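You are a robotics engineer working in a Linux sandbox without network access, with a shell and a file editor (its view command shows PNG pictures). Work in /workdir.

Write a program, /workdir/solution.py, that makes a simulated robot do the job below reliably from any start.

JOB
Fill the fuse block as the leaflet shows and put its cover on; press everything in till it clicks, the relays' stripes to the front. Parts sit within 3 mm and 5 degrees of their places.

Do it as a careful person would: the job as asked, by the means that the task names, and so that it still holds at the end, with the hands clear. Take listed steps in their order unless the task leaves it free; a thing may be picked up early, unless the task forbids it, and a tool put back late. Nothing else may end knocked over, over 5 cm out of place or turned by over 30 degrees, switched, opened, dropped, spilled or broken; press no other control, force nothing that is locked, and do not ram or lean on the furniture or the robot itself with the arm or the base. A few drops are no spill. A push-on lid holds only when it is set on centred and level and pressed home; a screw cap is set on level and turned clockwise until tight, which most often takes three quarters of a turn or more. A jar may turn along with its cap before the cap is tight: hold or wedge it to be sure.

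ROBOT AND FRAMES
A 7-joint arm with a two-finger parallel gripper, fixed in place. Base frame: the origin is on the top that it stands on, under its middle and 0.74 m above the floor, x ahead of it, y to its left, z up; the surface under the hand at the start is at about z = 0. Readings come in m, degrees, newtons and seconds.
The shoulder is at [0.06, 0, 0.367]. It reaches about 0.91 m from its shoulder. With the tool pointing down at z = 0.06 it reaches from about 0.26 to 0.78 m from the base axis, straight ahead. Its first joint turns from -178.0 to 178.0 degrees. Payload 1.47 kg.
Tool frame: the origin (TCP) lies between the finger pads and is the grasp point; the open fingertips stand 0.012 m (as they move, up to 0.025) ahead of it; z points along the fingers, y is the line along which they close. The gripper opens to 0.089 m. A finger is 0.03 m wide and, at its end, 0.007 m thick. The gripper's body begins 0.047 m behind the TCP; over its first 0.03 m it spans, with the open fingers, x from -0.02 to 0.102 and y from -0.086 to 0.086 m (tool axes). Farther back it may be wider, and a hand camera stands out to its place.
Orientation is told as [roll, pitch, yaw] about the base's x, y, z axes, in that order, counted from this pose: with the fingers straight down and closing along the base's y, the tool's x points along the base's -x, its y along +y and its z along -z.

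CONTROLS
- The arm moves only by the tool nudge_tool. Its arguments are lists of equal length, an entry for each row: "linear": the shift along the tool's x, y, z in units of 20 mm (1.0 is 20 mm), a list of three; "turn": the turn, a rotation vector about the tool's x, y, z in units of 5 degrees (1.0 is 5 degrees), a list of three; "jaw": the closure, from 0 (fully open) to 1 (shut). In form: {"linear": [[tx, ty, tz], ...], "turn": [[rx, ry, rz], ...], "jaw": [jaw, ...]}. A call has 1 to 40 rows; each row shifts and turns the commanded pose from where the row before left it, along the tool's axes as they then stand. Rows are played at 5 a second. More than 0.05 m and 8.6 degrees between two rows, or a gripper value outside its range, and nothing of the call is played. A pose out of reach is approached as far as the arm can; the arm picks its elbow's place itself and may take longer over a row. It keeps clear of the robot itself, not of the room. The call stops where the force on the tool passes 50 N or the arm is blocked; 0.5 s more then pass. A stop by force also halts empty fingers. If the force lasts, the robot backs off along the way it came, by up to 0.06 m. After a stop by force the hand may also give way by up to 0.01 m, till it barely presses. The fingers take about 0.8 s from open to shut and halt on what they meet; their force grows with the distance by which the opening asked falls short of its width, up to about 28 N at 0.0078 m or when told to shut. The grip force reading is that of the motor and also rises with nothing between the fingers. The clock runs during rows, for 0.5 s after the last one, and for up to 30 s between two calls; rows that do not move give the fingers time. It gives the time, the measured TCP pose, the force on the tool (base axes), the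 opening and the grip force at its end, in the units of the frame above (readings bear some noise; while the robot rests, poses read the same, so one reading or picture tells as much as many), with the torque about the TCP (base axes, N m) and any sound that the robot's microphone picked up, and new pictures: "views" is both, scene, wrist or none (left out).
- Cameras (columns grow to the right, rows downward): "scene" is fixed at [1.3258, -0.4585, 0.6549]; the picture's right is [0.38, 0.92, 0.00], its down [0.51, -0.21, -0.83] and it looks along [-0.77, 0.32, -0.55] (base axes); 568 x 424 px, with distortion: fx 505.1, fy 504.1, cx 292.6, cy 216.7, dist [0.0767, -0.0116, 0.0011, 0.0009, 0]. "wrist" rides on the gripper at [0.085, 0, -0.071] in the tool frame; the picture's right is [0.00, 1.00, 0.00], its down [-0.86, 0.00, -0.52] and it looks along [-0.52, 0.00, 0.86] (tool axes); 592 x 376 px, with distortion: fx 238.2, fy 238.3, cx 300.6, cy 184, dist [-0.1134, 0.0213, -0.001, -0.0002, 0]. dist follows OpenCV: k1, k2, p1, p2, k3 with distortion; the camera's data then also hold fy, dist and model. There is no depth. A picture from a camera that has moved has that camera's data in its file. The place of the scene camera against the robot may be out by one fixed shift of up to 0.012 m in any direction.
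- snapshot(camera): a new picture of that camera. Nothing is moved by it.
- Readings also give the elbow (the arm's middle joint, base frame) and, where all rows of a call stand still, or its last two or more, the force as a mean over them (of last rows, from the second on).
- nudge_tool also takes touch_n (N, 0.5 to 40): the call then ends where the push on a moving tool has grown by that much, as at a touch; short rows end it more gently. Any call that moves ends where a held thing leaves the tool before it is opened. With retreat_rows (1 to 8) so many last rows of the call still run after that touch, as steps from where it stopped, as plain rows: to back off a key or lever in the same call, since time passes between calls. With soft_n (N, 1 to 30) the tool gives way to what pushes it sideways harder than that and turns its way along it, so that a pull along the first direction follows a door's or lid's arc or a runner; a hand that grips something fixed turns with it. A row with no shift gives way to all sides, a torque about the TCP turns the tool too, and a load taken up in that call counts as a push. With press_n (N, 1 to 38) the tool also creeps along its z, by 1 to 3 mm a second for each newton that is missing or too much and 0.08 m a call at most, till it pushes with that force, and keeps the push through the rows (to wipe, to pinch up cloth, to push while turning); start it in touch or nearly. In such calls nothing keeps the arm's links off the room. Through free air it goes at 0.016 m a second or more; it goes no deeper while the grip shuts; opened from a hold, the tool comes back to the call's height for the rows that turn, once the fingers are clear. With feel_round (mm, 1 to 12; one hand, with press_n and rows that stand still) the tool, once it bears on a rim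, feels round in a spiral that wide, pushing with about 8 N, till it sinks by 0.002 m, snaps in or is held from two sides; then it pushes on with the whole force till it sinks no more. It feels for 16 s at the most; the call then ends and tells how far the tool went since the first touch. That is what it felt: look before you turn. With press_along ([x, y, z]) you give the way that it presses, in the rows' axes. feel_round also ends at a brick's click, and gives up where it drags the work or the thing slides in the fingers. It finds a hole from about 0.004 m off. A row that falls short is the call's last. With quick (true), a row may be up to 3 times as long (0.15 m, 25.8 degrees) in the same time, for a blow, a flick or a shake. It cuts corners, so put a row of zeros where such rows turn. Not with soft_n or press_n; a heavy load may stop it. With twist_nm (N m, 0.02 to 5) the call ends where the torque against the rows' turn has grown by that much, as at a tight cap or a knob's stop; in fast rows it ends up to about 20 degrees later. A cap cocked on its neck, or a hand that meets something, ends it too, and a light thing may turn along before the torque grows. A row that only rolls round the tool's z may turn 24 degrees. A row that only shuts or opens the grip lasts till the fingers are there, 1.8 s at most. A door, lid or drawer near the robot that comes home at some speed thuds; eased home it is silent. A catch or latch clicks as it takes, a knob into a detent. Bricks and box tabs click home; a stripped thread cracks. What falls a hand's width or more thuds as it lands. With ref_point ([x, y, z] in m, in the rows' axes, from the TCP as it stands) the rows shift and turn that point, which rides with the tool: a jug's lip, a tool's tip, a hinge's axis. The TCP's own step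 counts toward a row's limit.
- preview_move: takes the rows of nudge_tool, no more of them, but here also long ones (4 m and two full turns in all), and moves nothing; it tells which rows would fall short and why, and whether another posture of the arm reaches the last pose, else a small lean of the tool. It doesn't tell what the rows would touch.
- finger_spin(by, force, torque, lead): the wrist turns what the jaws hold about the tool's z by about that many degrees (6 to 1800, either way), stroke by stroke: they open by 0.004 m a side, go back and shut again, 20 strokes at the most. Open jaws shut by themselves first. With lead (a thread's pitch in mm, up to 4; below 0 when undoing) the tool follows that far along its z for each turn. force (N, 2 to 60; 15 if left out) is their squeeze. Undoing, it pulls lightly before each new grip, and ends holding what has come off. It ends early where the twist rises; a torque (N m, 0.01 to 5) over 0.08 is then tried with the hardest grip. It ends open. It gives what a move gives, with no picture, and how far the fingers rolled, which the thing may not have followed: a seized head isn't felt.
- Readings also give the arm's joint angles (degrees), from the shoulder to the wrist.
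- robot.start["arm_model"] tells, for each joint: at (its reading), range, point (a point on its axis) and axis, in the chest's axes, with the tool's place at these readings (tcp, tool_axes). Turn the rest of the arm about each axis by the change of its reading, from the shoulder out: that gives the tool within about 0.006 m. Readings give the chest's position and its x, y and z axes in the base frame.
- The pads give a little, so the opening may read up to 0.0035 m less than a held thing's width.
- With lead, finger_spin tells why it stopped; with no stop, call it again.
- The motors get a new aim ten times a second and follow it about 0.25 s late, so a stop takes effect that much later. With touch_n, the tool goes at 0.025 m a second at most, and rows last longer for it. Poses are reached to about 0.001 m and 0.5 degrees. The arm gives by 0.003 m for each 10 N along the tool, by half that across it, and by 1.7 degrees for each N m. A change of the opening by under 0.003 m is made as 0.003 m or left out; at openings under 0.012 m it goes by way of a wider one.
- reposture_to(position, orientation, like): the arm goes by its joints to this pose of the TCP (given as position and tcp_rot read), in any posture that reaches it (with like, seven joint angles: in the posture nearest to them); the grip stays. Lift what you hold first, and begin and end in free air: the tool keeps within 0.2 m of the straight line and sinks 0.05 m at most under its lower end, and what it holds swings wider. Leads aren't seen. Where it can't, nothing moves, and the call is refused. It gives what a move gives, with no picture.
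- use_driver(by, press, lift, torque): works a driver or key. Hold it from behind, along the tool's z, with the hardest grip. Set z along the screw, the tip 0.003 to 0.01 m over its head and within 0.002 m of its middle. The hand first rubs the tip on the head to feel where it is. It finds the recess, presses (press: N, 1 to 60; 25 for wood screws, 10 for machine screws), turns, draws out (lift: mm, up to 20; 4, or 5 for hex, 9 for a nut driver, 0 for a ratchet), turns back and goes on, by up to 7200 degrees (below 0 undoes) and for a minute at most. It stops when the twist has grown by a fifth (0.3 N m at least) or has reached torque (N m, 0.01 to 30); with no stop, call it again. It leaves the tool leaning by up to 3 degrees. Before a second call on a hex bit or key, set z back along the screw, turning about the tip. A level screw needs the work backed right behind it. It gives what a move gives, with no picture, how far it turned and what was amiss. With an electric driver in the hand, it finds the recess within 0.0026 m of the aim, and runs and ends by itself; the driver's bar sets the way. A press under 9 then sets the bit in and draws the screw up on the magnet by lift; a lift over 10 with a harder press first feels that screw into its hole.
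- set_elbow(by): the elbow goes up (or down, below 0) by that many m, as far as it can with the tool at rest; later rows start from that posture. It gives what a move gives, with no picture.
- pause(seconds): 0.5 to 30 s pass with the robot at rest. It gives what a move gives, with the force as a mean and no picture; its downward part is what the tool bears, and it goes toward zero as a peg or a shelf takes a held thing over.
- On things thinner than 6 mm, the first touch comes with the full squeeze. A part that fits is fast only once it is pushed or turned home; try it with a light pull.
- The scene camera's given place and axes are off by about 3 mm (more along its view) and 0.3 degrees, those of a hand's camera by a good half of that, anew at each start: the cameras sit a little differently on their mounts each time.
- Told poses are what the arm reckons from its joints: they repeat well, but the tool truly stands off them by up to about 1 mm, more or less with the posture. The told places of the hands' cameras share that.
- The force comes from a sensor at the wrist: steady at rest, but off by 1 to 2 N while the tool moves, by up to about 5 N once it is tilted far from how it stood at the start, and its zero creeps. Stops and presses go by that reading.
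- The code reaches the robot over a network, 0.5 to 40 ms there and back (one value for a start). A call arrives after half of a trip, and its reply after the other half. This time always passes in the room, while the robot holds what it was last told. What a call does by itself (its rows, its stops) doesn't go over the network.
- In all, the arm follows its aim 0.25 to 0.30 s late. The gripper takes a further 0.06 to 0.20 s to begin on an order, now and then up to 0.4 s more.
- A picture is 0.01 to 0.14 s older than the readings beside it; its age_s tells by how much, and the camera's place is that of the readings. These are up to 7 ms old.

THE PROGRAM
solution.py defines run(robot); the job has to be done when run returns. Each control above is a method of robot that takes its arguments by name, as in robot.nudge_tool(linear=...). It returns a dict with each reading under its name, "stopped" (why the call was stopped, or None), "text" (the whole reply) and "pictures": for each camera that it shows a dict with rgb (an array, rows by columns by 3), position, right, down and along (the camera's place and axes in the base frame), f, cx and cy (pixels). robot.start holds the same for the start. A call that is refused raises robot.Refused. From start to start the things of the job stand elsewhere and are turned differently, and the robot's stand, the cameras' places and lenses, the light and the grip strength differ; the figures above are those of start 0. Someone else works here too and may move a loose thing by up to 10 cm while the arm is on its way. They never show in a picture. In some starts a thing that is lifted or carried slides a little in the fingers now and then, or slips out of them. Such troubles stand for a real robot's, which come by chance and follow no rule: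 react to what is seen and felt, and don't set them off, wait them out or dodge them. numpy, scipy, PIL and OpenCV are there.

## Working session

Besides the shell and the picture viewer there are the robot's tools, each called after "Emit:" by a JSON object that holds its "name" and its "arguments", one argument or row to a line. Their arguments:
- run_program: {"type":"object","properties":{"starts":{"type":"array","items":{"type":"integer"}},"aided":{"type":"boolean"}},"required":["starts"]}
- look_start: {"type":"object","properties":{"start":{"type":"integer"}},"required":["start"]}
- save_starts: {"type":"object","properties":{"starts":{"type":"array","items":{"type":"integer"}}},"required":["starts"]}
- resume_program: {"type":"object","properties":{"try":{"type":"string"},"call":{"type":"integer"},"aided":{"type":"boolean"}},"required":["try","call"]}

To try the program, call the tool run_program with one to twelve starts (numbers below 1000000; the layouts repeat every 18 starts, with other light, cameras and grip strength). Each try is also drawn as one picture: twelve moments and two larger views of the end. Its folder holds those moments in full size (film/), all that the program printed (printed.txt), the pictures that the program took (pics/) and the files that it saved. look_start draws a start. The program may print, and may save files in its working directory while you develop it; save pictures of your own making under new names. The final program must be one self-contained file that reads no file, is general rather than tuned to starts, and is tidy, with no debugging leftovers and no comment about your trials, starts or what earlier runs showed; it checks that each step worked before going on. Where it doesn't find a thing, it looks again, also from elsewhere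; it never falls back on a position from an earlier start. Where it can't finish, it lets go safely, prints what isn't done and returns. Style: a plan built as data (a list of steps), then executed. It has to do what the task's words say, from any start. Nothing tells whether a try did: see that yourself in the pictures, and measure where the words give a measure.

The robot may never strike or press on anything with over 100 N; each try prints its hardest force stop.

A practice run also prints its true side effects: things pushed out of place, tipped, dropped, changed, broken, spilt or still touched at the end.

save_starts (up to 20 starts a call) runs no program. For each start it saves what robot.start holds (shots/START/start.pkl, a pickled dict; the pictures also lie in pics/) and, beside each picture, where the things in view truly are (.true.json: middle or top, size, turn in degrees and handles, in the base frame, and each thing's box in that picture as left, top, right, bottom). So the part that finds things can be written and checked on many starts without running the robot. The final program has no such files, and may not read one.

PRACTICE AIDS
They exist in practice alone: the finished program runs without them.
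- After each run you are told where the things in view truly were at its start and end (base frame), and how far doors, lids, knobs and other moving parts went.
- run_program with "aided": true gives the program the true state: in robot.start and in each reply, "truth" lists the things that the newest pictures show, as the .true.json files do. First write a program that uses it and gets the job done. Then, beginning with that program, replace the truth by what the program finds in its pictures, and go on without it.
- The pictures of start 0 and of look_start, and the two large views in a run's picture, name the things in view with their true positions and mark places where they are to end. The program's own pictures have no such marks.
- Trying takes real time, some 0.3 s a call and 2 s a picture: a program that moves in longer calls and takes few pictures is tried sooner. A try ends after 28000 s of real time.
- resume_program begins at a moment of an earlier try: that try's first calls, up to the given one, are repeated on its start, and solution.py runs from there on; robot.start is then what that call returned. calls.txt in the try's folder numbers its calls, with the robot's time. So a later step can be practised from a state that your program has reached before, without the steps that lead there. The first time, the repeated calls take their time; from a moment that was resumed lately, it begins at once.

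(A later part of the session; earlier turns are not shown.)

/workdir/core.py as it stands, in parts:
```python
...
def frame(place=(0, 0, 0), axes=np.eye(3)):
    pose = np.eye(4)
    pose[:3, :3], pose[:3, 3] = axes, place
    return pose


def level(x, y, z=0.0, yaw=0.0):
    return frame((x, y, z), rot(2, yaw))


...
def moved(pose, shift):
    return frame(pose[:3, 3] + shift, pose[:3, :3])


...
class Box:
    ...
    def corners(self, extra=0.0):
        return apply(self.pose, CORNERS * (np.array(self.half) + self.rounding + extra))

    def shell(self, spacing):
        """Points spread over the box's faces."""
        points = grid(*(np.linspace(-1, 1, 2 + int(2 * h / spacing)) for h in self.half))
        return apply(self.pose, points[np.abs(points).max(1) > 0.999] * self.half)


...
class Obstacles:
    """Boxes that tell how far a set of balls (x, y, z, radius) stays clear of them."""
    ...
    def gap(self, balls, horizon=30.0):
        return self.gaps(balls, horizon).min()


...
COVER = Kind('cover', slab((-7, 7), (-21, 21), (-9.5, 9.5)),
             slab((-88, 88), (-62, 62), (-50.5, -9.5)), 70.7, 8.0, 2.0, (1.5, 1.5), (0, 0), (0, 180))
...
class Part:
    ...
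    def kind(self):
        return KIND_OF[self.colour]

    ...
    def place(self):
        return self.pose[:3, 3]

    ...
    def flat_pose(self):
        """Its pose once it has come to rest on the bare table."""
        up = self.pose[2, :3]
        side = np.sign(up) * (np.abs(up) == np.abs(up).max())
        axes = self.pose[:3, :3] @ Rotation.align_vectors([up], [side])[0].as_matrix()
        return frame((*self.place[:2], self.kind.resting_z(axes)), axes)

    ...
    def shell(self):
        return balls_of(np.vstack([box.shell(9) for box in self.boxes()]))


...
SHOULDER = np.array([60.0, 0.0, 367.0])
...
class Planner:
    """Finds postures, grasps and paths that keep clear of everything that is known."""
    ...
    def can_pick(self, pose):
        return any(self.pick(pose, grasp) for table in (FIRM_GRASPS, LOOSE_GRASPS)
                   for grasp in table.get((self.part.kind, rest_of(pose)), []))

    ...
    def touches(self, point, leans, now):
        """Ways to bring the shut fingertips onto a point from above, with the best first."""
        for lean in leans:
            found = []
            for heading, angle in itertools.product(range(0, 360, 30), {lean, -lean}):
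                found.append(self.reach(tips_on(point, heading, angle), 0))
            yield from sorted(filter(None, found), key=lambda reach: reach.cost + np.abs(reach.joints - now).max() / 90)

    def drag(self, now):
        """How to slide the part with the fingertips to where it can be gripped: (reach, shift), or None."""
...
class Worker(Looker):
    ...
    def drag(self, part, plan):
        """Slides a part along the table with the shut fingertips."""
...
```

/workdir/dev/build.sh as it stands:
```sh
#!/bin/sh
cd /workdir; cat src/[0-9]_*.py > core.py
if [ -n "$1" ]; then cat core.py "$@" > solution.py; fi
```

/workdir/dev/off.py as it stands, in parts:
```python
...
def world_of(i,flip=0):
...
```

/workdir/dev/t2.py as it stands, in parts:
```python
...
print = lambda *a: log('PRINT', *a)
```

```bash
cd /workdir; dev/build.sh; cmp core.py good_036.py && echo same; cp core.py solution.py; wc core.py; ls runs | tail -5; cat runs/038_start74/printed.txt 2>/dev/null | tail -20; ls runs/038_start74
```

```text
same
  2133  12746 104187 core.py
036_start84
036_start85
036_start86
037_start74
038_start74
calls.txt
film
film.png
log.pkl
out.txt
parts.pkl
pics
printed.txt
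solution.py
states.pkl
```

```bash
cd /workdir; cat src/3_planner.py; cat dev/c5.py; cat dev/cl.py
```

```text
# ---------------------------------------------------------------- planning

CARRY_Z = 78.0
EASY_RADIUS = 430.0
FARTHEST_VIEW = 830.0
LOADED_ELBOW_LIMIT = 172.0


@dataclass(eq=False)
class Grasp:
    tool: np.ndarray
    width: float
    cost: float


@dataclass(eq=False)
class Reach:
    """A tool pose, and the pose in free air from which it is approached in a straight line."""
    pose: np.ndarray
    hover: np.ndarray
    joints: np.ndarray
    opening: float
    cost: float


@dataclass(eq=False)
class Transfer:
    grasp: Grasp
    pick: Reach
    put: Reach
    goal: np.ndarray
    cost: float = 0.0
    final: bool = False


def grasps(kind, up, widths, leans, offsets, heights):
    """Grasps of a resting part, as tool poses in its frame, with the best first.

    widths maps each closing axis to a cost. A positive lean puts the camera low. The fingertips' leading corner
    stands by the offset ahead of the part's middle, and by the height over the underside of its body.
    """
    found = []
    for (axis, axis_cost), sign, (lean, lean_cost), offset, height in itertools.product(
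            widths.items(), (1, -1), leans.items(), offsets, heights):
        across = sign * np.eye(3)[axis]
        ahead = np.cross(across, up)
        axes = np.column_stack([ahead, across, up]) @ tool_axes(0, lean)
        span = np.ptp(np.vstack([box.corners() for box in kind.boxes(np.eye(4))[:2 if axis == 2 else 1]])[:, axis])
        middle = (kind.half[axis] - span / 2) * np.eye(3)[axis]
        tip = tip_z(span)
        lead, low = (axes @ (15 * share, 0, tip) for share in (np.clip(lean / 30, -1, 1), np.sign(lean)))
        place = (middle + ahead * (offset * (np.sign(lean) or 1) - lead @ ahead)
                 + up * (height - kind.half @ np.abs(up) - low @ up))
        cost = axis_cost + lean_cost + 0.1 * (offsets.index(offset) + heights.index(height))
        found.append(Grasp(frame(place, axes), span, cost))
    return sorted(found, key=lambda grasp: grasp.cost)


def either_way(costs):
    return {sign * lean: cost for lean, cost in costs.items() for sign in (1, -1)}


def toward_pins(found):
    return [grasp for grasp in found if grasp.tool[2, 2] < 0]


UPRIGHT_LEANS = either_way({0: 0, 15: 0.6, 30: 1.5})
STROKE_ATTITUDES = [(twist, lean) for twist in (0, 90, 180, 270) for lean in (0, 30, -30)]
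LIFTING_LEANS = either_way({0: 0, 20: 0.2, 35: 0.4, 50: 0.6})
# Grasps with which a part may be stood up or plugged in, and grasps that only serve to move it.
FIRM_GRASPS = {
    (FUSE, 'lying'): toward_pins(grasps(FUSE, Y, {0: 0}, {-55: 0, -48: 0.5, -62: 0.5}, (-4, -7), (1.2,))),
    (FUSE, 'standing'): grasps(FUSE, Z, {1: 0, 0: 0.5}, UPRIGHT_LEANS, (0,), (10,)),
    (RELAY, 'lying'): toward_pins(grasps(RELAY, Y, {0: 0}, {-50: 0, -58: 0.3, -42: 0.5, 40: 1}, (-3, -7), (4, 9))),
    (RELAY, 'standing'): grasps(RELAY, Z, {0: 0, 1: 0.1}, UPRIGHT_LEANS, (0,), (8,)),
    (RELAY, 'inverted'): grasps(RELAY, -Z, {0: 0, 1: 0}, {-50: 0, -42: 0.5, -58: 0.5}, (-7,), (4,)),
    (COVER, 'standing'): grasps(COVER, Z, {0: 0, 1: 0.5}, UPRIGHT_LEANS, (0,), (2.5,)),
}
LOOSE_GRASPS = {
    (FUSE, 'lying'): grasps(FUSE, Y, {0: 0, 2: 0.8}, LIFTING_LEANS, (0, 6, -6, 13, -13), (1.2, 3)),
    (RELAY, 'lying'): grasps(RELAY, Y, {0: 0, 2: 1.5}, LIFTING_LEANS, (0, 7, -7, 14, -14), (6, 14)),
    (RELAY, 'inverted'): grasps(RELAY, -Z, {0: 0, 1: 0}, LIFTING_LEANS, (0,), (8,)),
}


def tips_on(point, heading, lean):
    """The tool's pose with the lowest edge of the shut fingertips on a point."""
    axes = tool_axes(heading, lean)
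    return frame(point - axes @ (15 * np.sign(lean), 0, tip_z(0)), axes)


def join_trees(outward, inward, free):
    """Grows two lists of routes through joint space till two of them meet, and gives the whole route or None."""
    random, a, b = np.random.default_rng(0), outward[-1][-1], inward[-1][-1]
    high = [np.array([joints[0], -10, 0, 105, 0, 60, joints[6]]) for joints in (a, b)]
    aims = [a, (high[0] + high[1]) / 2, *high]
    aims += [a + (b - a) * random.uniform(-0.1, 1.1, 7) + spread * random.normal((0, -15, 0, -10, 0, 0, 0), 20)
             for spread in np.linspace(0.3, 2, 500)]

    def nearest(routes, joints):
        return min(routes, key=lambda route: ((route[-1] - joints) ** 2).sum())

    for aim, (growing, other) in itertools.product(aims, ((outward, inward), (inward, outward))):
        route = nearest(growing, aim)
        way = np.clip(aim, JOINT_LOW, JOINT_HIGH) - route[-1]
        steps = (route[-1] + way * min(stride / (np.abs(way).max() + 1), 1) for stride in (np.inf, 40, 12))
        step = next((joints for joints in steps if free(route[-1], joints)), None)
        if step is not None:
            growing.append(route + [step])
            if free(step, nearest(other, step)[-1]):
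                whole = growing[-1] + nearest(other, step)[::-1]
                return whole if growing is outward else whole[::-1]
    return None


class Planner:
    """Finds postures, grasps and paths that keep clear of everything that is known."""

    def __init__(self, world, part=None, margin=2.0, shunned=()):
        self.world, self.part, self.margin, self.shunned = world, part, margin, shunned
        self.things = Obstacles(world.boxes(without=part))
        self.everything = Obstacles(world.boxes(without=part) + [TABLE])
        self.room = Obstacles([box for box in world.boxes() if box is not STAND[2]] + [TABLE])
        self.overhang, self.column = Obstacles(STAND[:1]), Obstacles(STAND[2:3])
        self.known = {}

    def arm_gap(self, joints):
        links, pose = forward(joints)
        limb, wrist = arm_balls(links)
        palm = carry(pose, PALM)
        own = np.linalg.norm(palm[:, None, :3] - limb[:, :3], axis=2) - palm[:, 3:] - 45
        shoulder = np.linalg.norm(palm[:, :3] - SHOULDER, axis=1) - palm[:, 3] - 95
        return min(self.room.gap(np.vstack([limb, wrist])), self.column.gap(np.vstack([limb[2:], wrist])) + 15,
                   own.min(), shoulder.min(), *(np.abs(joints - barred).max() - 8 for barred in self.world.barred))

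    def posture(self, pose, near=None):
        """The best collision-free joints for a pose; with near, only those close to these joints."""
        joints = postures(pose)
        if near is None:
            costs = awkwardness(joints)
        else:
            joints = joints[np.abs(joints - near).max(1) < 32]
            costs = ((joints - near) ** 2).sum(1)
        for i in np.argsort(costs)[:60:4]:
            if self.arm_gap(joints[i]) > 4:
                return joints[i]
        return None

    def reach(self, pose, opening, held=None, margin=1.5):
        """How to bring the hand to a pose, or None. held: balls of what it carries, in the tool frame."""
        hand = hand_balls(opening)
        placed = carry(pose, hand)
        if (placed[:, 2] - placed[:, 3]).min() < -0.5 or self.things.gap(placed) < margin:
            return None
        load = hand if held is None else np.vstack([hand, held])
        rise = max(40.0, CARRY_Z - apply(pose, load[:, :3])[:, 2].min())
        backward = [(-70 * pose[:3, 2], 0.5)] if held is None and -pose[2, 2] > 0.5 else []
        for way, cost in [(Z * rise, 0), (Z * rise / 2, 0.5)] + backward:
            hover = moved(pose, way)
            swept = np.vstack([carry(moved(pose, way * share), hand) for share in np.linspace(0.1, 1, 7)])
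            if self.things.gap(swept) < margin or self.things.gap(carry(hover, load)) < 4:
                continue
            joints = self.posture(pose)
            if joints is None or awkwardness(joints) > 3:
                return None
            above = self.posture(hover, near=joints)
            if above is not None:
                return Reach(pose, hover, above, opening, cost + float(awkwardness(joints)))
        return None

    def liftable(self, pose):
        """Whether nothing hangs over the part at a pose."""
        key = pose.tobytes()
            shell = balls_of(np.vstack([box.shell(20) for box in self.part.kind.boxes(pose)]))
            self.known[key] = min(self.overhang.gap(shell + (0, 0, rise, 0)) for rise in range(0, 101, 20)) > 2

    def pick(self, pose, grasp):
        if pose is self.part.pose and grasp in self.shunned or not self.liftable(pose):
            return None
        for spare, cost in ((13, 0), (7, 0.7)):
            found = self.reach(pose @ grasp.tool, grasp.width + spare, margin=self.margin)
            if found:
                found.cost += cost
                return found
        return None

    def load(self, grasp):
        boxes = self.part.kind.boxes(inverse(grasp.tool))
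        return balls_of(np.vstack([box.shell(max(box.half) * 0.7) for box in boxes]))

    def put(self, goal, grasp, spare):
        key = goal.tobytes(), grasp
            found = self.reach(goal @ grasp.tool, grasp.width + spare, self.load(grasp), margin=1.0)
            self.known[key] = found if found and found.joints[3] < LOADED_ELBOW_LIMIT else None

    def best_transfer(self, pose, choices, goals, spare):
        """The cheapest way to bring the part from a pose to one of the goals (pose, onward cost) in one grasp."""
        best, least = None, np.inf
        for grasp in choices if goals else ():
            if grasp.cost + min(onward for _, onward in goals) >= least - 0.8:
                break
            key = pose.tobytes(), grasp, 'pick'
                self.known[key] = self.pick(pose, grasp)
            pick = self.known[key]
            for goal, onward in goals if pick else ():
                put = self.put(goal, grasp, spare)
                if put and grasp.cost + pick.cost + put.cost + onward < least:
                    least = grasp.cost + pick.cost + put.cost + onward
                    best = Transfer(grasp, pick, put, goal, least)
        return best

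    def open_spots(self):
        """A few free places on the table that the arm reaches with ease."""
        spots = apply(self.world.bench, grid(range(-400, 401, 20), range(-300, 121, 20), (12,)))
        needed = 125 if self.part.kind is COVER else 45
        room = self.things.gaps(balls_of(spots), needed + 60)
        distance = np.linalg.norm(spots[:, :2] - SHOULDER[:2], axis=1)
        merit = (room - 0.6 * np.maximum(np.abs(distance - EASY_RADIUS) - 50, 0)
                 - 0.08 * np.linalg.norm(spots - self.world.bench[:3, 3], axis=1))
        chosen = []
        for i in np.argsort(-merit):
            if room[i] > needed and all(np.linalg.norm(spots[i] - other) > 90 for other in chosen):
                chosen.append(spots[i])
                if len(chosen) == 3:
                    break
        return chosen

    def stops(self):
        """Groups of poses in which the part can be set down to be gripped anew."""
        kind, spots = self.part.kind, self.open_spots()
        rests = [STANDING] * (kind is not FUSE) + [LYING] * (kind is not COVER)
        rests += [INVERTED] * (rest_of(self.part.pose) == 'inverted')
        groups = [[frame((*spot[:2], kind.resting_z(rest)), rot(2, yaw) @ rest) for yaw in range(0, 360, 30)]
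                  for rest in rests for spot in spots]
        if kind is FUSE:
            groups += [[self.world.holder @ level(x, y, HOLDER_Z + FUSE.half[2], turn) for turn in FUSE.turns]
                       for x, y in HOLDER_SLOTS]
        return [group for group in groups if all(apart(group[0], pose) > 15 for pose in self.world.blocked[-4:])]

    def route(self, socket):
        """The first transfer of the shortest chain of transfers that ends in the socket, or None."""
        kind, stops, results = self.part.kind, self.stops(), {}
        seats = [(moved(seat, Z * 5), 0.0) for seat in self.world.seats(socket)]

        def search(pose, depth):
            key = pose.tobytes(), depth
            if key not in results:
                results[key] = via_stop(pose, depth) if depth else direct(pose)
            return results[key]

        def direct(pose):
            if kind is RELAY and rest_of(pose) != 'standing':
                return None
            found = self.best_transfer(pose, FIRM_GRASPS.get((kind, rest_of(pose)), []), seats, 4)
            if found:
                found.final = True
            return found

        def via_stop(pose, depth):
            rest, best = rest_of(pose), None
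            rolls = (0, 90, 180, 270) if rest == 'inverted' else (0,)
            for rank, group in enumerate(stops):
                if best and (best.cost < 4 or rank >= 3):
                    break
                goals = [(goal @ level(0, 0, 0, roll), search(goal, depth - 1).cost)
                         for goal in group if search(goal, depth - 1) for roll in rolls]
                choices = rest_of(group[0]) == rest and LOOSE_GRASPS.get((kind, rest))
                found = self.best_transfer(pose, choices or FIRM_GRASPS.get((kind, rest), []), goals, 10)
                if found and (best is None or found.cost < best.cost):
                    best = found
            return best

        if self.can_pick(self.part.pose):
            for depth in range(self.part.leaning, 4):
                found = search(self.part.pose, depth)
                if found:
                    return found
        return None

    def can_pick(self, pose):
        return any(self.pick(pose, grasp) for table in (FIRM_GRASPS, LOOSE_GRASPS)
                   for grasp in table.get((self.part.kind, rest_of(pose)), []))

    def lay_down(self, grasp):
        """How to put the part that is held on the table, or None."""
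        for group in self.stops():
            rolls = (0, 90, 180, 270) if self.part.kind is RELAY else self.part.kind.turns
            puts = [(self.put(goal @ level(0, 0, 0, roll), grasp, 10), goal @ level(0, 0, 0, roll))
                    for goal in group for roll in rolls]
            puts = [entry for entry in puts if entry[0]]
            if puts:
                return Transfer(grasp, None, *min(puts, key=lambda entry: entry[0].cost))
        return None

    def touches(self, point, leans, now):
        """Ways to bring the shut fingertips onto a point from above, with the best first."""
        for lean in leans:
            found = []
            for heading, angle in itertools.product(range(0, 360, 30), {lean, -lean}):
                found.append(self.reach(tips_on(point, heading, angle), 0))
            yield from sorted(filter(None, found), key=lambda reach: reach.cost + np.abs(reach.joints - now).max() / 90)

    def drag(self, now):
        """How to slide the part with the fingertips to where it can be gripped: (reach, shift), or None."""
        part, shell = self.part, self.part.shell()
        walls = Obstacles([box for box in self.world.boxes(without=part) if box.half != TABS.half])
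        least, ways = min(walls.gap(shell) - 1, 6), []
        boxes = part.kind.boxes(frame())[part.kind is COVER:]
        top = max((box.corners() @ part.pose[2, :3].round()).max() for box in boxes)
        lengths = (60, 100, 140) if part.kind is COVER else (15, 30, 45, 70, 105)
        for length, heading in itertools.product(lengths, range(0, 360, 15)):
            way = self.world.bench[:3, :3] @ rot(2, heading) @ (length, 0, 0)
            gaps = [walls.gap(shell + (*way * share, 0)) for share in np.linspace(0.1, 1, 10)]
            if min(gaps) >= least and gaps[-1] > 5:
                unhandy = abs(np.linalg.norm((part.place + way - SHOULDER)[:2]) - EASY_RADIUS) * (part.kind is COVER)
                ways.append((gaps[-1] - 0.2 * length - 0.5 * unhandy, way))
        for _, way in sorted(ways, key=lambda entry: -entry[0])[:24]:
            if not self.can_pick(moved(part.flat_pose(), way)):
                continue
            ahead = way / np.linalg.norm(way)
            near_rim = 1 / (np.abs(ahead @ part.pose[:3, :2]) / np.subtract(COVER.below.half[:2], 10)).max()
            for offset in (45, near_rim) if part.kind is COVER else (0,):
                for reach in self.touches(part.place + Z * top + ahead * offset, (0, 20, 35, 50, 65), now):
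                    if self.can_follow(reach, way):
                        return reach, way
        return None

    def stroke(self, points, tried):
        """How to push what lies at the points onto open table with the shut fingertips: (reach, shift), or None.

        tried: the directions of earlier strokes at this place.
        """
        bench, middle, hand = self.world.bench, points.mean(0), hand_balls(0)
        on_block = middle[2] > DECK_Z
        heights = np.arange(34, 57, 2.5) if on_block else (13, 4)[len(tried) % 2] + np.arange(0, 10, 3)
        choices = []
        for turn in range(0, 360, 90 if on_block else 45):
            axes = bench[:3, :3] @ rot(2, turn)
            low, high = ((points - middle) @ axes).min(0), ((points - middle) @ axes).max(0)
            edge = (BLOCK[0].at(bench).corners() - middle) @ axes[:, 0]
            end = edge.max() + 5 if on_block else low[0] + 15
            course = points + np.linspace(10, end - low[0] + 20, 12)[:, None, None] * axes[:, 0] - Z * 6
            jam = (self.things.gaps(balls_of(course.reshape(-1, 3))).reshape(12, -1) < 0).any(0).mean()
            toll = 3 * jam + (end / 150 if on_block else (high[0] - low[0]) / 15)
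            toll += 1.2 * sum(earlier @ axes[:, 0] > 0.8 * np.linalg.norm(earlier) for earlier in tried)
            stray = Obstacles([slab((low[0], high[0]), (low[1], high[1]), (-20, 12)).at(frame(middle, axes))])
            for (twist, lean), back, side, height in itertools.product(
                    STROKE_ATTITUDES, (40, 30, 20, 12), np.arange(low[1] - 3, high[1] + 3, 2.5), heights):
                start = middle * (1, 1, 0) + axes @ (low[0] - back, side, height)
                cost = (toll + (height - heights[0]) / 10 + abs(side) / 15 + abs(lean) / 100 - back / 60
                        - 0.2 * (twist % 180 > 0))
                way = axes[:, 0] * (end - low[0] + back)
                choices.append((cost, start, heading_of(way) + twist, lean, way, stray))
        for _, start, heading, lean, way, stray in sorted(choices, key=lambda choice: choice[0]):
            pose = tips_on(start, heading, lean)
            balls = carry(pose, hand)
            shares = np.linspace(0, 1, 2 + int(np.linalg.norm(way) / 6))
            if stray.gap(balls) < 2 or any(self.things.gap(balls + (*way * share, 0)) < 1.2 for share in shares):
                continue
            reach = self.reach(pose, 0, margin=1.2)
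            if reach and self.can_follow(reach, way):
                return reach, way
        return None

    def can_follow(self, reach, way):
        """Whether the arm can go on from a reach along a way, and draw back there."""
        joints = reach.joints
        for pose in [moved(reach.pose, way * share) for share in np.linspace(0, 1, 6)] + [moved(reach.hover, way)]:
            joints = self.posture(pose, near=joints)
            if joints is None or self.things.gap(carry(pose, hand_balls(0))) < 1.2:
                return False
        return True

    def path(self, start, goal, load):
        """Joint waypoints from start to goal for the hand and what it holds (load: balls in the tool frame)."""
        def state(joints):
            pose = forward(joints)[1]
            balls = carry(pose, load)
            gap = min(self.arm_gap(joints) + 8, self.everything.gap(balls))
            return pose, np.array([gap, (balls[:, 2] - balls[:, 3]).min()])

        ends = [state(start), state(goal)]

        def free(a, b):
            count = 2 + int(max(np.abs(b - a).max() / 3, apart(forward(a)[1], forward(b)[1]) / 12))
            for joints in np.random.default_rng(0).permutation(np.linspace(a, b, count)):
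                pose, have = state(joints)
                need = np.min([(14, CARRY_Z - 10)] + [had - 3 + 0.25 * apart(pose, end) for end, had in ends], axis=0)
                if (have < need).any():
                    return False
            return True

        def raised(joints, pose):
            higher = (self.posture(moved(pose, Z * rise), near=joints) for rise in (130, 60))
            return next((other for other in higher if other is not None and free(joints, other)), joints)

        if free(start, goal):
            return self.short_swings(start, goal)
        outward, inward = ([[joints], [joints, raised(joints, end[0])]] for joints, end in zip((start, goal), ends))
        route = join_trees(outward, inward, free)
        if route is None:
            return None
        waypoints, here = [], 0
        while here < len(route) - 1:
            there = next(i for i in range(len(route) - 1, here, -1) if i == here + 1 or free(route[here], route[i]))
            waypoints += self.short_swings(route[here], route[there])
            here = there
        return waypoints

    def short_swings(self, a, b):
        """Splits a joint move into pieces in which the tool neither sags nor swings out far."""
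        places = np.array([forward(joints)[1][:3, 3] for joints in np.linspace(a, b, 9)])
        line = np.linspace(places[0], places[-1], 9)
        if np.linalg.norm(places - line, axis=1).max() < 140 and places[:, 2].min() > line[:, 2].min() - 25:
            return [b]
        return self.short_swings(a, (a + b) / 2) + self.short_swings((a + b) / 2, b)

    def viewpoints(self, target, distance, mount, now, headings=range(0, 360, 30), slants=(0, 15, 30, 45)):
        """Joints from which the hand's camera sees a point, with the best first. A far point is seen off centre."""
        found, hand, outward = [], hand_balls(FULL_OPENING), (target - SHOULDER) * (1, 1, 0)
        target = target - outward * (1 - FARTHEST_VIEW / max(np.linalg.norm(outward), FARTHEST_VIEW))
        for heading, slant in itertools.product(headings, slants):
            axes = tool_axes(heading, slant - 23)
            sight = tool_axes(heading, slant)[:, 2]
            pose = frame(target - sight * distance - axes @ mount[:3, 3], axes)
            balls = carry(pose, hand)
            pose = moved(pose, sight / sight[2] * max(0, CARRY_Z - (balls[:, 2] - balls[:, 3]).min()))
            line = balls_of(np.linspace(target - 45 * sight, (pose @ mount)[:3, 3], 12))
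            if self.everything.gap(carry(pose, hand)) < 16 or self.things.gap(line) < 10:
                continue
            joints = postures(pose)
            if len(joints):
                costs = awkwardness(joints) + np.abs(joints - now).max(1) / 150 + (slant - slants[0]) / 15
                found.append((costs.min(), heading, slant, pose))
        for _, _, _, pose in sorted(found, key=lambda entry: entry[:3]):
            joints = self.posture(pose)
            if joints is not None:
                yield joints


from cl import *
now = np.array([0, 10, 0, 100, 0, 60, 0.])
for i in map(int, sys.argv[1:]):
    out = []
    for d, a in [(100, a) for a in range(0, 360, 30)] + [(60, 0), (80, 0)]:
        w = world_of(i); cover = [p for p in w.parts if p.kind is COVER][0]; w.parts = [cover]
        cover.pose = moved(cover.pose, rot(2, heading_of(cover.place - SHOULDER) + a) @ (d, 0, 0))
        if Obstacles(w.boxes(without=cover)).gap(cover.shell()) < 2: out.append('-'); continue
        v = next(Planner(w).viewpoints(cover.place, 260, MOUNT, now), None) is not None
        P = Planner(w, cover); r = 'R' if P.route(COVER_SEAT) else 'D' if P.drag(now) else 'X'
        out.append('%s%s%.0f' % ('' if v else 'NOVIEW', r, np.linalg.norm((cover.place - SHOULDER)[:2])))
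    print(i, ' '.join(out), flush=True)
# pictures of clean runs (no hook)
from off import *
S = pickle.load(open('shots/0/start.pkl', 'rb'))
class _R: start = S
MOUNT = Arm(_R).mount
def pic(run, n, opening=89.0):
    f = 'runs/%s/pics/%03d_wrist' % (run, n)
    sh = json.load(open(f + '.json')); sh['rgb'] = cv2.imread(f + '.png')[..., ::-1]
    pose = camera_pose(sh)
    return Picture(sh, pose, pose @ inverse(MOUNT), opening)
def numbers(run): return sorted(int(f.split('/')[-1].split('_')[0]) for f in glob.glob('runs/%s/pics/*_wrist.png' % run))
def world(run):
    w = world_of(int(run.split('start')[1]) % 18); w.parts = []
    ps = [pic(run, n) for n in numbers(run)[1:9]]
    w.leaflet = locate_leaflet(ps, w.bench)[1]
    w.white = next(r for r in (read_plan_view(p, w.leaflet) for p in ps[::-1]) if r)[0]
    return w
```

```bash
cd /workdir; tail -8 runs/038_start74/out.txt; cd dev; cat > c8.py <<'E'
from cl import *
import time
now = np.array([0, 10, 0, 100, 0, 60, 0.])
w = world_of(2); cover = [p for p in w.parts if p.kind is COVER][0]; w.parts = [cover]
print(cover.pose.round(1), w.bench.round(2))
cover.pose = level(975,-85,cover.place[2],146)
P = Planner(w, cover)
print(COVER.half, COVER.below, COVER.boxes(frame()))
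t=time.time(); print(P.drag(now), time.time()-t)
part=cover
boxes = part.kind.boxes(frame())[1:]
top = max((box.corners() @ part.pose[2, :3].round()).max() for box in boxes)
print('top',top)
d=(SHOULDER-cover.place)*(1,1,0); d/=np.linalg.norm(d)
for off in (30,40,45,50,55,60,65,70):
    pt=part.place+Z*top+d*off
    print(off, np.linalg.norm((pt-SHOULDER)[:2]).round(), [ (len(list(P.touches(pt,(l,),now)))) for l in (35,50,65,75)])
for L in (60,100,140,180,220):
    print(L, P.can_pick(moved(part.flat_pose(), d*L)), Obstacles(w.boxes(without=part)).gap(part.shell()+(*d*L,0)))
E
cd ..; PYTHONPATH=dev:$PYTHONPATH python dev/c8.py; grep -n "drag" src/*.py
```

```text
  File "solution.py", line 2176, in g
    try: r = f(s, *a, **k)
             ~^^^^^^^^^^^^
  File "solution.py", line 2104, in fit
    raise Lost('it took too many tries')
<run_path>.Lost: it took too many tries

#153 END 1388.2
[[ -0.8  -0.6   0.  906. ]
 [  0.6  -0.8   0.  -60. ]
 [  0.    0.    1.   50.5]
 [  0.    0.    0.    1. ]] [[  1.  -0.   0. 550.]
 [  0.   1.   0. -50.]
 [  0.   0.   1.   0.]
 [  0.   0.   0.   1.]]
[ 7.  21.   9.5] Box(pose=array([[  1.,   0.,   0.,   0.],
       [  0.,   1.,   0.,   0.],
       [  0.,   0.,   1., -30.],
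       [  0.,   0.,   0.,   1.]]), half=(np.float64(88.0), np.float64(62.0), np.float64(20.5)), rounding=0.0) [Box(pose=array([[1., 0., 0., 0.],
       [0., 1., 0., 0.],
       [0., 0., 1., 0.],
       [0., 0., 0., 1.]]), half=(np.float64(7.0), np.float64(21.0), np.float64(9.5)), rounding=0.0), Box(pose=array([[  1.,   0.,   0.,   0.],
       [  0.,   1.,   0.,   0.],
       [  0.,   0.,   1., -30.],
       [  0.,   0.,   0.,   1.]]), half=(np.float64(88.0), np.float64(62.0), np.float64(20.5)), rounding=0.0)]
None 0.9442155361175537
top -9.5
30 889.0 [0, 0, 0, 0]
40 879.0 [0, 0, 0, 0]
45 874.0 [0, 0, 0, 0]
50 869.0 [0, 0, 0, 0]
55 864.0 [0, 0, 1, 1]
60 859.0 [0, 2, 2, 1]
65 854.0 [0, 2, 2, 1]
70 849.0 [0, 4, 3, 2]
60 False 30.0
100 False 18.803445808963033
140 True -8.200000000000001
180 True -8.200000000000001
220 True -8.200000000000001
src/3_planner.py:308:    def drag(self, now):
src/8_handling.py:152:    def drag(self, part, plan):
src/8_handling.py:298:            plan, self.shunned = planner.drag(self.arm.joints), []
src/8_handling.py:302:            self.drag(part, plan)
```

```bash
cd /workdir; cat src/7_worker.py src/8_handling.py
```

```text
# ---------------------------------------------------------------- looking

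SURVEY = [(330, 0), (60, 0), (-230, 40), (-130, -140)]
WIDER_SURVEY = [(150, -200), (-330, -120), (-280, 190), (0, 140), (250, 180), (420, -150), (-100, -280), (480, 80)]
LEEWAY = np.array([0, 25, -25])
UNDER_STAND = [(120, -100, 0), (120, 50, 0), (120, 190, 0), (0, 190, 0), (0, -110, 0)]


class Looker:
    """Moves the hand through free air and finds out where things are."""

    def __init__(self, robot):
        self.robot, self.arm, self.world = robot, Arm(robot), World()
        self.held, self.grasp = None, None
        self.pictures, self.layout = [], {}

    def swing(self, joints):
        """Goes to a posture, in smaller pieces where the robot refuses. A posture that it cannot reach is barred."""
        if self.arm.swing(joints):
            return True
        if self.arm.stopped:
            self.world.barred += [joints] if 'blocked' in self.arm.stopped else []
            raise Trouble(f'the arm was stopped: {self.arm.stopped}')
        if np.abs(joints - self.arm.joints).max() < 15:
            self.world.barred.append(joints)
            return False
        return self.swing((self.arm.joints + joints) / 2) and self.swing(joints)

    def travel(self, joints):
        for _ in range(4):
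            planner = Planner(self.world, self.held)
            load = hand_balls(max(self.arm.opening, self.arm.width))
            if self.held:
                load = np.vstack([load, planner.load(self.grasp)])
            route = planner.path(self.arm.joints, joints, load)
            if route is None:
                break
            if all(self.swing(waypoint) for waypoint in route):
                return
        self.world.barred.append(joints)
        raise Trouble('the arm found no way')

    def view(self, target, distance, **options):
        """A picture of a point from about that distance, or None where there is no such view."""
        views = Planner(self.world).viewpoints(target, distance, self.arm.mount, self.arm.joints, **options)
        for joints in itertools.islice(views, 4):
            try:
                self.travel(joints)
            except Trouble:
                continue
            self.arm.grip(FULL_OPENING)
            return self.arm.picture()
        return None

    def look_at(self, target, distance, **options):
        picture = self.view(target, distance, **options)
        if picture:
            observe(self.world, picture)
        return picture

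    def on_bench(self, x, y, z=0.0):
        return apply(self.world.bench, (x, y, z))

    def overviews(self):
        """Pictures that may show the block: those at hand first, then some from high places round the robot."""
        scene = self.robot.start['pictures']['scene']
        yield Picture(scene, camera_pose(scene))
        yield self.arm.picture()
        for bearing in (0, 50, -50, 100, -100):
            self.world.bench = None
            yield self.view(rot(2, bearing) @ (450, 0, 330), 200)

    def find_block(self):
        self.arm.shift(Z * max(0.0, 370 - self.arm.pose[2, 3]), step=30)
        for overview in filter(None, self.overviews()):
            score, self.world.bench = rough_bench(overview)
            if score > 0.35 and self.measure_block():
                return
        raise Trouble('the block was not found')

    def measure_block(self):
        """Fits the block and the camera's mount to close pictures taken from different sides."""
        picture = self.view(self.on_bench(-40, -20), 340)
        score, bench = rough_bench(picture) if picture else (0, None)
        if score < 0.35:
            return False
        self.world.bench, self.pictures = bench, [picture]
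        first = heading_of(-picture.tool[:3, 0])
        for x, y, turn in ((-110, 10, 0), (0, 0, 90), (20, 0, 180), (-60, 0, 270), (0, 0, 45), (0, 0, 225)):
            picture = self.view(self.on_bench(x, y, DECK_Z), 170, headings=first + turn + LEEWAY, slants=(0, 15))
            self.pictures += [picture] if picture else []
            if len(self.pictures) >= 4 and self.adjust():
                return True
        return False

    def adjust(self):
        """Fits the block and the camera's mount to all pictures so far, and tells whether they agree."""
        bench, holder, mount, agreeing = calibrate(self.pictures, self.world.bench, self.arm.told_mount)
        if agreeing >= 40:
            self.world.bench, self.world.holder, self.arm.mount = bench, holder, mount
            self.pictures = [picture.remounted(mount) for picture in self.pictures]
        return agreeing >= 40

    def read_leaflet(self):
        fan = heading_of(self.world.bench[:, 1]) + np.array([0, 30, -30, 60, -60])
        for x in (30, -140, 200, -50, 110):
            picture = self.view(self.on_bench(x, 130, 90), 260, headings=fan, slants=(30, 45, 15))
            self.pictures += [picture] if picture else []
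            score, leaflet = locate_leaflet(self.pictures, self.world.bench)
            if score < 0.9:
                continue
            self.world.leaflet = leaflet
            panel = leaflet @ SHEET_PLANE @ PLAN_VIEW
            for slants in ((45, 30), (30, 15)):
                picture = self.view(panel[:3, 3] + panel[:3, 2] * 20, 190, headings=fan, slants=slants)
                reading = picture and read_plan_view(picture, leaflet)
                if reading:
                    self.world.white, self.layout = reading
                    return
            self.world.leaflet = None
        raise Trouble('the leaflet could not be read')

    def survey(self):
        self.pictures += filter(None, [self.view(self.on_bench(x, y), 340) for x, y in SURVEY])
        self.adjust()
        for picture in self.pictures:
            observe(self.world, picture)

    def inspect(self, part):
        """Measures a part from close by, and tells whether it is there."""
        pictures, options = [], {}
        for _ in range(3):
            picture = self.look_at(part.place, 260 if part.kind is COVER else 190, **options)
            if part not in self.world.parts:
                return False
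            if picture:
                pictures.append(picture)
                if measure(self.world, pictures, part) and convincing(picture, part.colour, part.pose):
                    return True
                options = {'headings': heading_of(-picture.tool[:3, 0]) + np.array([90, -90, 60, -60, 120, -120, 180]),
                           'slants': (25, 15, 35)}
                if len(pictures) > 1 and sum(convincing(seen, part.colour, part.pose) for seen in pictures) > 1:
                    return True
        if any(convincing(seen, part.colour, part.pose) for seen in pictures):
            return True
        self.world.parts.remove(part)
        return False

    def find_leaning_cover(self, near):
        """The cover if it lies askew on something round a place, else None."""
        self.world.parts = [part for part in self.world.parts if part.kind is not COVER]
        views = (self.view(near * (1, 1, 0) + Z * 60, 260, headings=side + LEEWAY, slants=(15, 30))
                 for side in (0, 90, 180, 270))
        pictures = list(filter(None, views))
        pose = leaning_cover(self.world, pictures, near) if len(pictures) > 1 else None
        if pose is None:
            return None
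        cover = Part('clear', pose, 0.0, 2, leaning=True)
        self.world.parts.append(cover)
        seated = min(apart(pose, seat) for seat in self.world.seats(COVER_SEAT)) < 6
        return cover if pose[2, 3] > COVER.resting_z(STANDING) + 4 and not seated else None

    def find(self, colour, near):
        """A loose part of a colour, freshly measured, or None. It is sought round a place first, then everywhere."""
        everywhere = [self.on_bench(x, y) for x, y in SURVEY + WIDER_SURVEY]
        for target in [None, near, *everywhere, *np.array(UNDER_STAND), *everywhere[3::-1]]:
            if target is not None:
                self.look_at(target * (1, 1, 0), 300)
            for _ in range(4):
                loose = [part for part in self.world.parts if part.colour == colour and not part.seated]
                if not loose:
                    break
                part = min(loose, key=lambda part: np.linalg.norm(part.place - near) + 300 / part.sightings ** 2)
                near = part.place
                if self.inspect(part):
                    return part
        return None


# ---------------------------------------------------------------- handling

STANDS_AT = 6.7


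def likeliest_shift(kind, misses):
    """Where the slots are most likely to be met, as a shift in the part's frame, given where they were missed."""
    shifts = grid(np.arange(-4, 4.1, 0.4), np.arange(-7.2, 7.3, 0.4))
    cases = ((7, kind.sags[0], (0.9, 0.8)), (1.5, kind.sags[1], (0.9, 0.8)), (1.5, 0, (1.5, 3.5)))
    belief = sum(share * np.exp(-0.5 * (((shifts - (0, y)) / doubt) ** 2).sum(1)) / np.prod(doubt)
                 for share, y, doubt in cases)
    for miss in misses:
        belief[(np.abs(shifts - miss[:2]) < kind.play).all(1)] *= 0.1
    return np.r_[shifts[((np.abs(shifts[:, None] - shifts) < kind.play).all(2) @ belief).argmax()], 0]


def as_gripped(kind, planned, tool, width):
    """The grasp once the fingers have centred the part, or None where their opening does not fit it.

    tool is the tool's pose in the part's frame before they shut. They may have gone past its pins.
    """
    across = planned.tool[:3, 1]
    span = min((planned.width, 2 * kind.half @ np.abs(across)), key=lambda span: abs(span - width))
    if abs(span - width) > 3.5:
        return None
    middle = planned.tool[:3, 3] + Z * (planned.width - span) / 2
    axes = Rotation.align_vectors([across], [tool[:3, 1]])[0].as_matrix() @ tool[:3, :3]
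    return Grasp(frame(tool[:3, 3] + across * (across @ (middle - tool[:3, 3])), axes), span, planned.cost)


class Worker(Looker):
    """Picks, turns, plugs and presses the parts."""

    def __init__(self, robot):
        super().__init__(robot)
        self.near, self.doubted, self.shunned, self.strokes = None, None, [], []

    def approach(self, reach, short):
        """Goes to a reach's pose, but for the last few millimetres."""
        self.travel(reach.joints)
        if apart(self.arm.aim, reach.hover) > 3:
            self.arm.move(reach.hover)
        way = reach.hover[:3, 3] - reach.pose[:3, 3]
        if self.arm.move(moved(reach.pose, way / np.linalg.norm(way) * short), step=4, touch=6):
            self.arm.move(reach.hover)
            raise Trouble('the hand met something on its way down')

    def held_pose(self):
        return self.arm.pose @ inverse(self.grasp.tool)

    def holding(self):
        return self.arm.width > self.grasp.width - 4

    def check_grip(self):
        if not self.holding():
            raise Trouble(f'the {self.held.name} slipped out of the fingers')

    def pick(self, part, transfer):
        """Takes a part. A last look may call that off, unless the part was found in this place after such a look."""
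        reach, pose = transfer.pick, part.pose
        self.shunned.append(transfer.grasp)
        self.arm.grip(reach.opening)
        self.approach(reach, 0)
        picture = self.arm.picture()
        colour_masks(picture, self.world)
        if part.kind is not COVER and not part.leaning and rest_of(pose) == 'lying':
            pose = refine([picture], part.colour, pose, (0.8, 0.8, 0, 0, 0, 1.5), pins=part.kind is FUSE)[1]
        if apart(pose, part.pose) > 3 or not still_there(picture, part.colour, pose):
            pose = part.pose
            if self.doubted is None or apart(self.doubted, pose) > 4:
                self.doubted, self.shunned = pose, []
                self.arm.move(reach.hover)
                raise Trouble(f'the {part.name} is no longer where it was')
        self.arm.grip(0)
        grasp = as_gripped(part.kind, transfer.grasp, inverse(pose) @ self.arm.pose, self.arm.width)
        if grasp is None:
            self.arm.grip(reach.opening)
            self.arm.move(reach.hover)
            raise Trouble(f'the {part.name} was not gripped')
        self.held, self.grasp = part, grasp
        self.arm.move(reach.hover, step=12)
        self.check_grip()
        self.shunned = []

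    def bring_over(self, transfer, goal, height):
        """Carries the part to a goal, lowers it to a height over that, and tells whether it got down so far."""
        self.travel(transfer.put.joints)
        self.check_grip()
        self.arm.move(moved(transfer.goal @ self.grasp.tool, transfer.put.hover[:3, 3] - transfer.put.pose[:3, 3]))
        touched = self.arm.move(moved(goal, Z * height) @ self.grasp.tool, step=4, touch=5)
        self.check_grip()
        return not touched

    def let_go(self, hover, spare):
        part = self.held
        part.pose, part.range, part.sightings, part.leaning = self.held_pose(), np.inf, 2, False
        self.arm.grip(self.grasp.width + spare)
        self.held, self.near = None, part.place
        self.arm.shift(Z * (hover[2, 3] - self.arm.aim[2, 3]), step=12)

    def set_down(self, transfer):
        part = self.held
        if self.bring_over(transfer, transfer.goal, 15):
            self.arm.shift(-Z * 25, step=1.5, touch=2.5)
        self.let_go(transfer.put.hover, 10)
        part.pose = transfer.goal

    def set_down_here(self):
        hover = self.arm.aim
        self.arm.shift(-Z * hover[2, 3], step=4, touch=2.5)
        self.let_go(hover, 10)

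    def sink(self, seat, force):
        """Lowers the part toward a seat till it bears that force, and tells how far over the seat it then is."""
        self.arm.shift(-Z * (self.held_pose()[2, 3] - seat[2, 3] + 2), step=1, touch=force)
        self.check_grip()
        return self.held_pose()[2, 3] - seat[2, 3]

    def goes_in(self, seat, misses):
        """Pushes the part down, and tells whether it is in its slots.

        There it gives way to a harder push, and gets lower than a slip off the socket's collar would take it.
        """
        kind, clicks = self.held.kind, self.arm.clicks
        first = height = self.sink(seat, 4)
        if height > STANDS_AT:
            height = self.sink(seat, 14)
        if STANDS_AT < height < max(first, kind.entry) - 1.2 and self.arm.clicks == clicks:
            height = self.sink(seat, 20)
        missed_at = np.median([miss[2] for miss in misses] or [kind.entry])
        gave_way = height < min(first - 1.6, max(kind.entry - 2.2, missed_at - 5))
        return self.arm.clicks > clicks or height < kind.entry - kind.bite or gave_way

    def plug_in(self, transfer, seat):
        """Feels for the slots round the seat, pushes the part in till it stands by itself, and lets go."""
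        part, misses = self.held, []
        above = part.kind.entry + 10
        if not self.bring_over(transfer, seat, above):
            raise Trouble(f'the {part.name} met something on its way down')
        for _ in range(20):
            start = moved(seat @ frame(likeliest_shift(part.kind, misses)), Z * above) @ self.grasp.tool
            self.arm.move(start)
            self.arm.settle(start)
            if self.goes_in(seat, misses):
                self.let_go(transfer.put.hover, 5)
                return
            misses.append((inverse(seat) @ self.held_pose())[:3, 3])
            above = max(part.kind.entry, misses[-1][2]) + 5
            self.arm.shift(Z * (above - misses[-1][2]))
        raise Trouble(f'the {part.name} did not find its slots')

    def drag(self, part, plan):
        """Slides a part along the table with the shut fingertips."""
        reach, way = plan
        self.arm.grip(0)
        self.approach(reach, 9)
        if self.arm.shift(-Z * 14, step=1.5, touch=3):
            self.arm.wipe(way, 5)
            part.pose, part.range = moved(part.pose, (self.arm.pose[:3, 3] - reach.pose[:3, 3]) * (1, 1, 0)), np.inf
        self.arm.shift(reach.hover[:3, 3] - reach.pose[:3, 3], step=12)
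        self.near = part.place

    def press_home(self, part, seat, clicks):
        """Presses on the part with the shut fingertips till it clicks, and tells whether it then feels seated."""
        top = apply(seat, Z * part.kind.half[2])
        reach = next(Planner(self.world, part).touches(top, (0, 15, 30), self.arm.joints), None)
        if reach is None:
            raise Trouble(f'the {part.name} cannot be pressed')
        self.arm.grip(0)
        self.approach(reach, 15)
        rest, outward = self.arm.force, rot(2, heading_of(top - SHOULDER)) @ X
        pressed = self.arm.shift(-Z * 18, step=2, touch=3)
        for _ in range(40):
            load, height = self.arm.force - rest, self.arm.pose[2, 3] - reach.pose[2, 3]
            if not pressed or load[2] > 46.5 or height < -2 or self.arm.clicks > clicks and height < 2.4:
                break
            step = 2.0 if load[2] < 33 else 0.7
            self.arm.shift(-Z * step - outward * step / 3 + load * (1, 1, 0) / 6)
        self.arm.move(moved(reach.pose, Z * 4))
        touched = self.arm.shift(-Z * 7, step=1, touch=2.5)
        height = self.arm.pose[2, 3] - reach.pose[2, 3]
        self.arm.move(reach.hover, step=12)
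        return touched and abs(height) < 3 and (self.arm.clicks > clicks or load[2] > 40 and height < 0.8)

    def stands_in(self, part, seat):
        """Whether the part is seen standing in its socket."""
        picture = self.arm.picture()
        for options in ({'slants': (15, 30, 0)}, {'slants': (35, 45)}, None):
            if picture:
                colour_masks(picture, self.world)
                poses = varied(seat, grid((0,), (0,), np.arange(0, 10, 0.5), (0,), (0,), (0,)))
                pose = poses[evidence([picture], part.colour, poses, pins=False).argmax()]
                if convincing(picture, part.colour, pose):
                    part.pose = pose
                    return True
            picture = options and self.view(seat[:3, 3], 260 if part.kind is COVER else 170, **options)
        return False

    def recover(self):
        """Gets the hand empty and into free air."""
        part = self.held
        low = carry(self.arm.pose, hand_balls(self.arm.width))[:, 2].min()
        self.arm.shift(Z * max(0.0, CARRY_Z + (40 if part else 0) - low), step=12)
        if part and self.holding():
            transfer = Planner(self.world, part).lay_down(self.grasp)
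            if transfer:
                self.set_down(transfer)
            else:
                self.set_down_here()
        elif part:
            self.world.parts.remove(part)
            self.held, self.near = None, self.arm.pose[:3, 3] * (1, 1, 0)

    def find_stray(self, colour, target):
        """Points on a part round a place that cannot be gripped as it lies, seen from straight above; or None."""
        points = None
        for distance in (260, 200):
            picture = self.look_at(target, distance)
            known = colour not in HUES and any(part.colour == colour and not part.seated for part in self.world.parts)
            swept = [place for place, _ in self.strokes]
            points = stray_patch(self.world, picture, colour, swept) if picture and not known else None
            if points is None:
                break
            target = points.mean(0)
        return points

    def sweep(self, points):
        """Pushes what lies at the points over, or toward open table, and tells whether there was a way to do it."""
        tried = [way for place, way in self.strokes if np.linalg.norm(points.mean(0) - place) < 12]
        plan = Planner(self.world).stroke(points, tried)
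        if plan:
            reach, way = plan
            self.strokes.append((points.mean(0), way))
            self.arm.grip(0)
            self.approach(reach, 0)
            if self.arm.shift(way, step=2, touch=9):
                self.arm.shift(-3 * way / np.linalg.norm(way))
            self.near = self.arm.pose[:3, 3] * (1, 1, 0)
            self.arm.shift(reach.hover[:3, 3] - reach.pose[:3, 3], step=12)
        return plan is not None

    def free_stray(self, colour):
        """Pushes a part that has fallen on the block, or into a corner, to where it lies flat on the table."""
        for target in (self.near * (1, 1, 0), self.on_bench(0, 0, DECK_Z)):
            for _ in range(5):
                points = self.find_stray(colour, target)
                if points is None or not self.sweep(points):
                    break
                target = self.near

    def find_again(self, colour):
        """Finds a part after something went wrong, when it may lie anyhow."""
        self.recover()
        if KIND_OF[colour] is COVER:
            return self.find_leaning_cover(self.near) or self.find(colour, self.near)
        part = None if colour in HUES else self.find(colour, self.near)
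        if part is None:
            self.free_stray(colour)
        return part or self.find(colour, self.near)

    def put_aside(self, transfer):
        """Puts the held part where it is to be gripped anew."""
        self.world.blocked.append(transfer.goal)
        if self.held.kind is FUSE and rest_of(transfer.goal) == 'standing':
            self.plug_in(transfer, transfer.goal)
        else:
            self.set_down(transfer)
        self.world.blocked.pop()

    def seat(self, transfer, clicks):
        """Plugs the held part in and presses it home. clicks: how many were heard before it was picked."""
        part, seat = self.held, moved(transfer.goal, -Z * 5)
        self.plug_in(transfer, seat)
        for _ in range(4):
            if not self.stands_in(part, seat):
                break
            try:
                if self.press_home(part, seat, clicks):
                    part.pose, part.seated = seat, True
                    return
            except Trouble as trouble:
                print(f'Trying again: {trouble}.')
                self.recover()
        self.world.parts.remove(part)
        raise Trouble(f'the {part.name} is not seated')

    def advance(self, socket, part, margin):
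        """Makes the next move with the part for a socket, and tells whether that has seated it."""
        self.near, clicks = part.place, self.arm.clicks
        if part.upended:
            self.world.parts.remove(part)
            if not self.sweep(part.kind.body.at(part.pose).shell(5)):
                raise Trouble(f'the {part.name} cannot be tipped over')
            return False
        planner = Planner(self.world, part, margin, self.shunned)
        transfer = planner.route(socket)
        if transfer is None:
            plan, self.shunned = planner.drag(self.arm.joints), []
            if plan is None:
                self.world.forget_round(part)
                raise Trouble(f'the {part.name} cannot be got at')
            self.drag(part, plan)
            return False
        self.pick(part, transfer)
        if transfer.final:
            self.seat(transfer, clicks)
        else:
            self.put_aside(transfer)
        return part.seated

    def fit(self, socket):
        """Finds the part for a socket, turns it as needed, plugs it in and presses it home."""
        colour = self.layout.get(socket, 'clear')
        self.near, self.shunned, self.strokes = self.world.seats(socket)[0][:3, 3], [], []
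        troubled, troubles, searches = False, 0, 0
        for _ in range(30):
            try:
                part = self.find_again(colour) if troubled else self.find(colour, self.near)
                troubled = False
                if part is None:
                    searches += 1
                    raise (Trouble if searches < 4 else Lost)(f'no loose {colour} {socket.kind.name} was found')
                if self.advance(socket, part, 2.0 + troubles % 3):
                    return
            except Trouble as trouble:
                print(f'Trying again: {trouble}.')
                troubled, troubles = True, troubles + 1
        raise Lost('it took too many tries')

    def withdraw(self):
        """Ends with the hand empty and well over the table."""
        for _ in range(3):
            try:
                self.recover()
                if self.world.bench is not None:
                    self.view(self.on_bench(0, -120), 380)
                return
            except Trouble as trouble:
                print(f'Trying again: {trouble}.')
        if self.held:
            self.set_down_here()


def run(robot):
    worker = Worker(robot)
    plan = [('find the block', worker.find_block, ()),
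            ('read the leaflet', worker.read_leaflet, ()),
            ('look over the parts', worker.survey, ()),
            *((f'fit the {socket.kind.name} in {socket.name}', worker.fit, (socket,)) for socket in SOCKETS),
            ('put the cover on', worker.fit, (COVER_SEAT,))]
    for done, (_, step, arguments) in enumerate(plan):
        try:
            step(*arguments)
        except (Trouble, Lost) as trouble:
            print(f'Stopped: {trouble}. Not done: {", ".join(name for name, _, _ in plan[done:])}.')
            break
    worker.withdraw()
```

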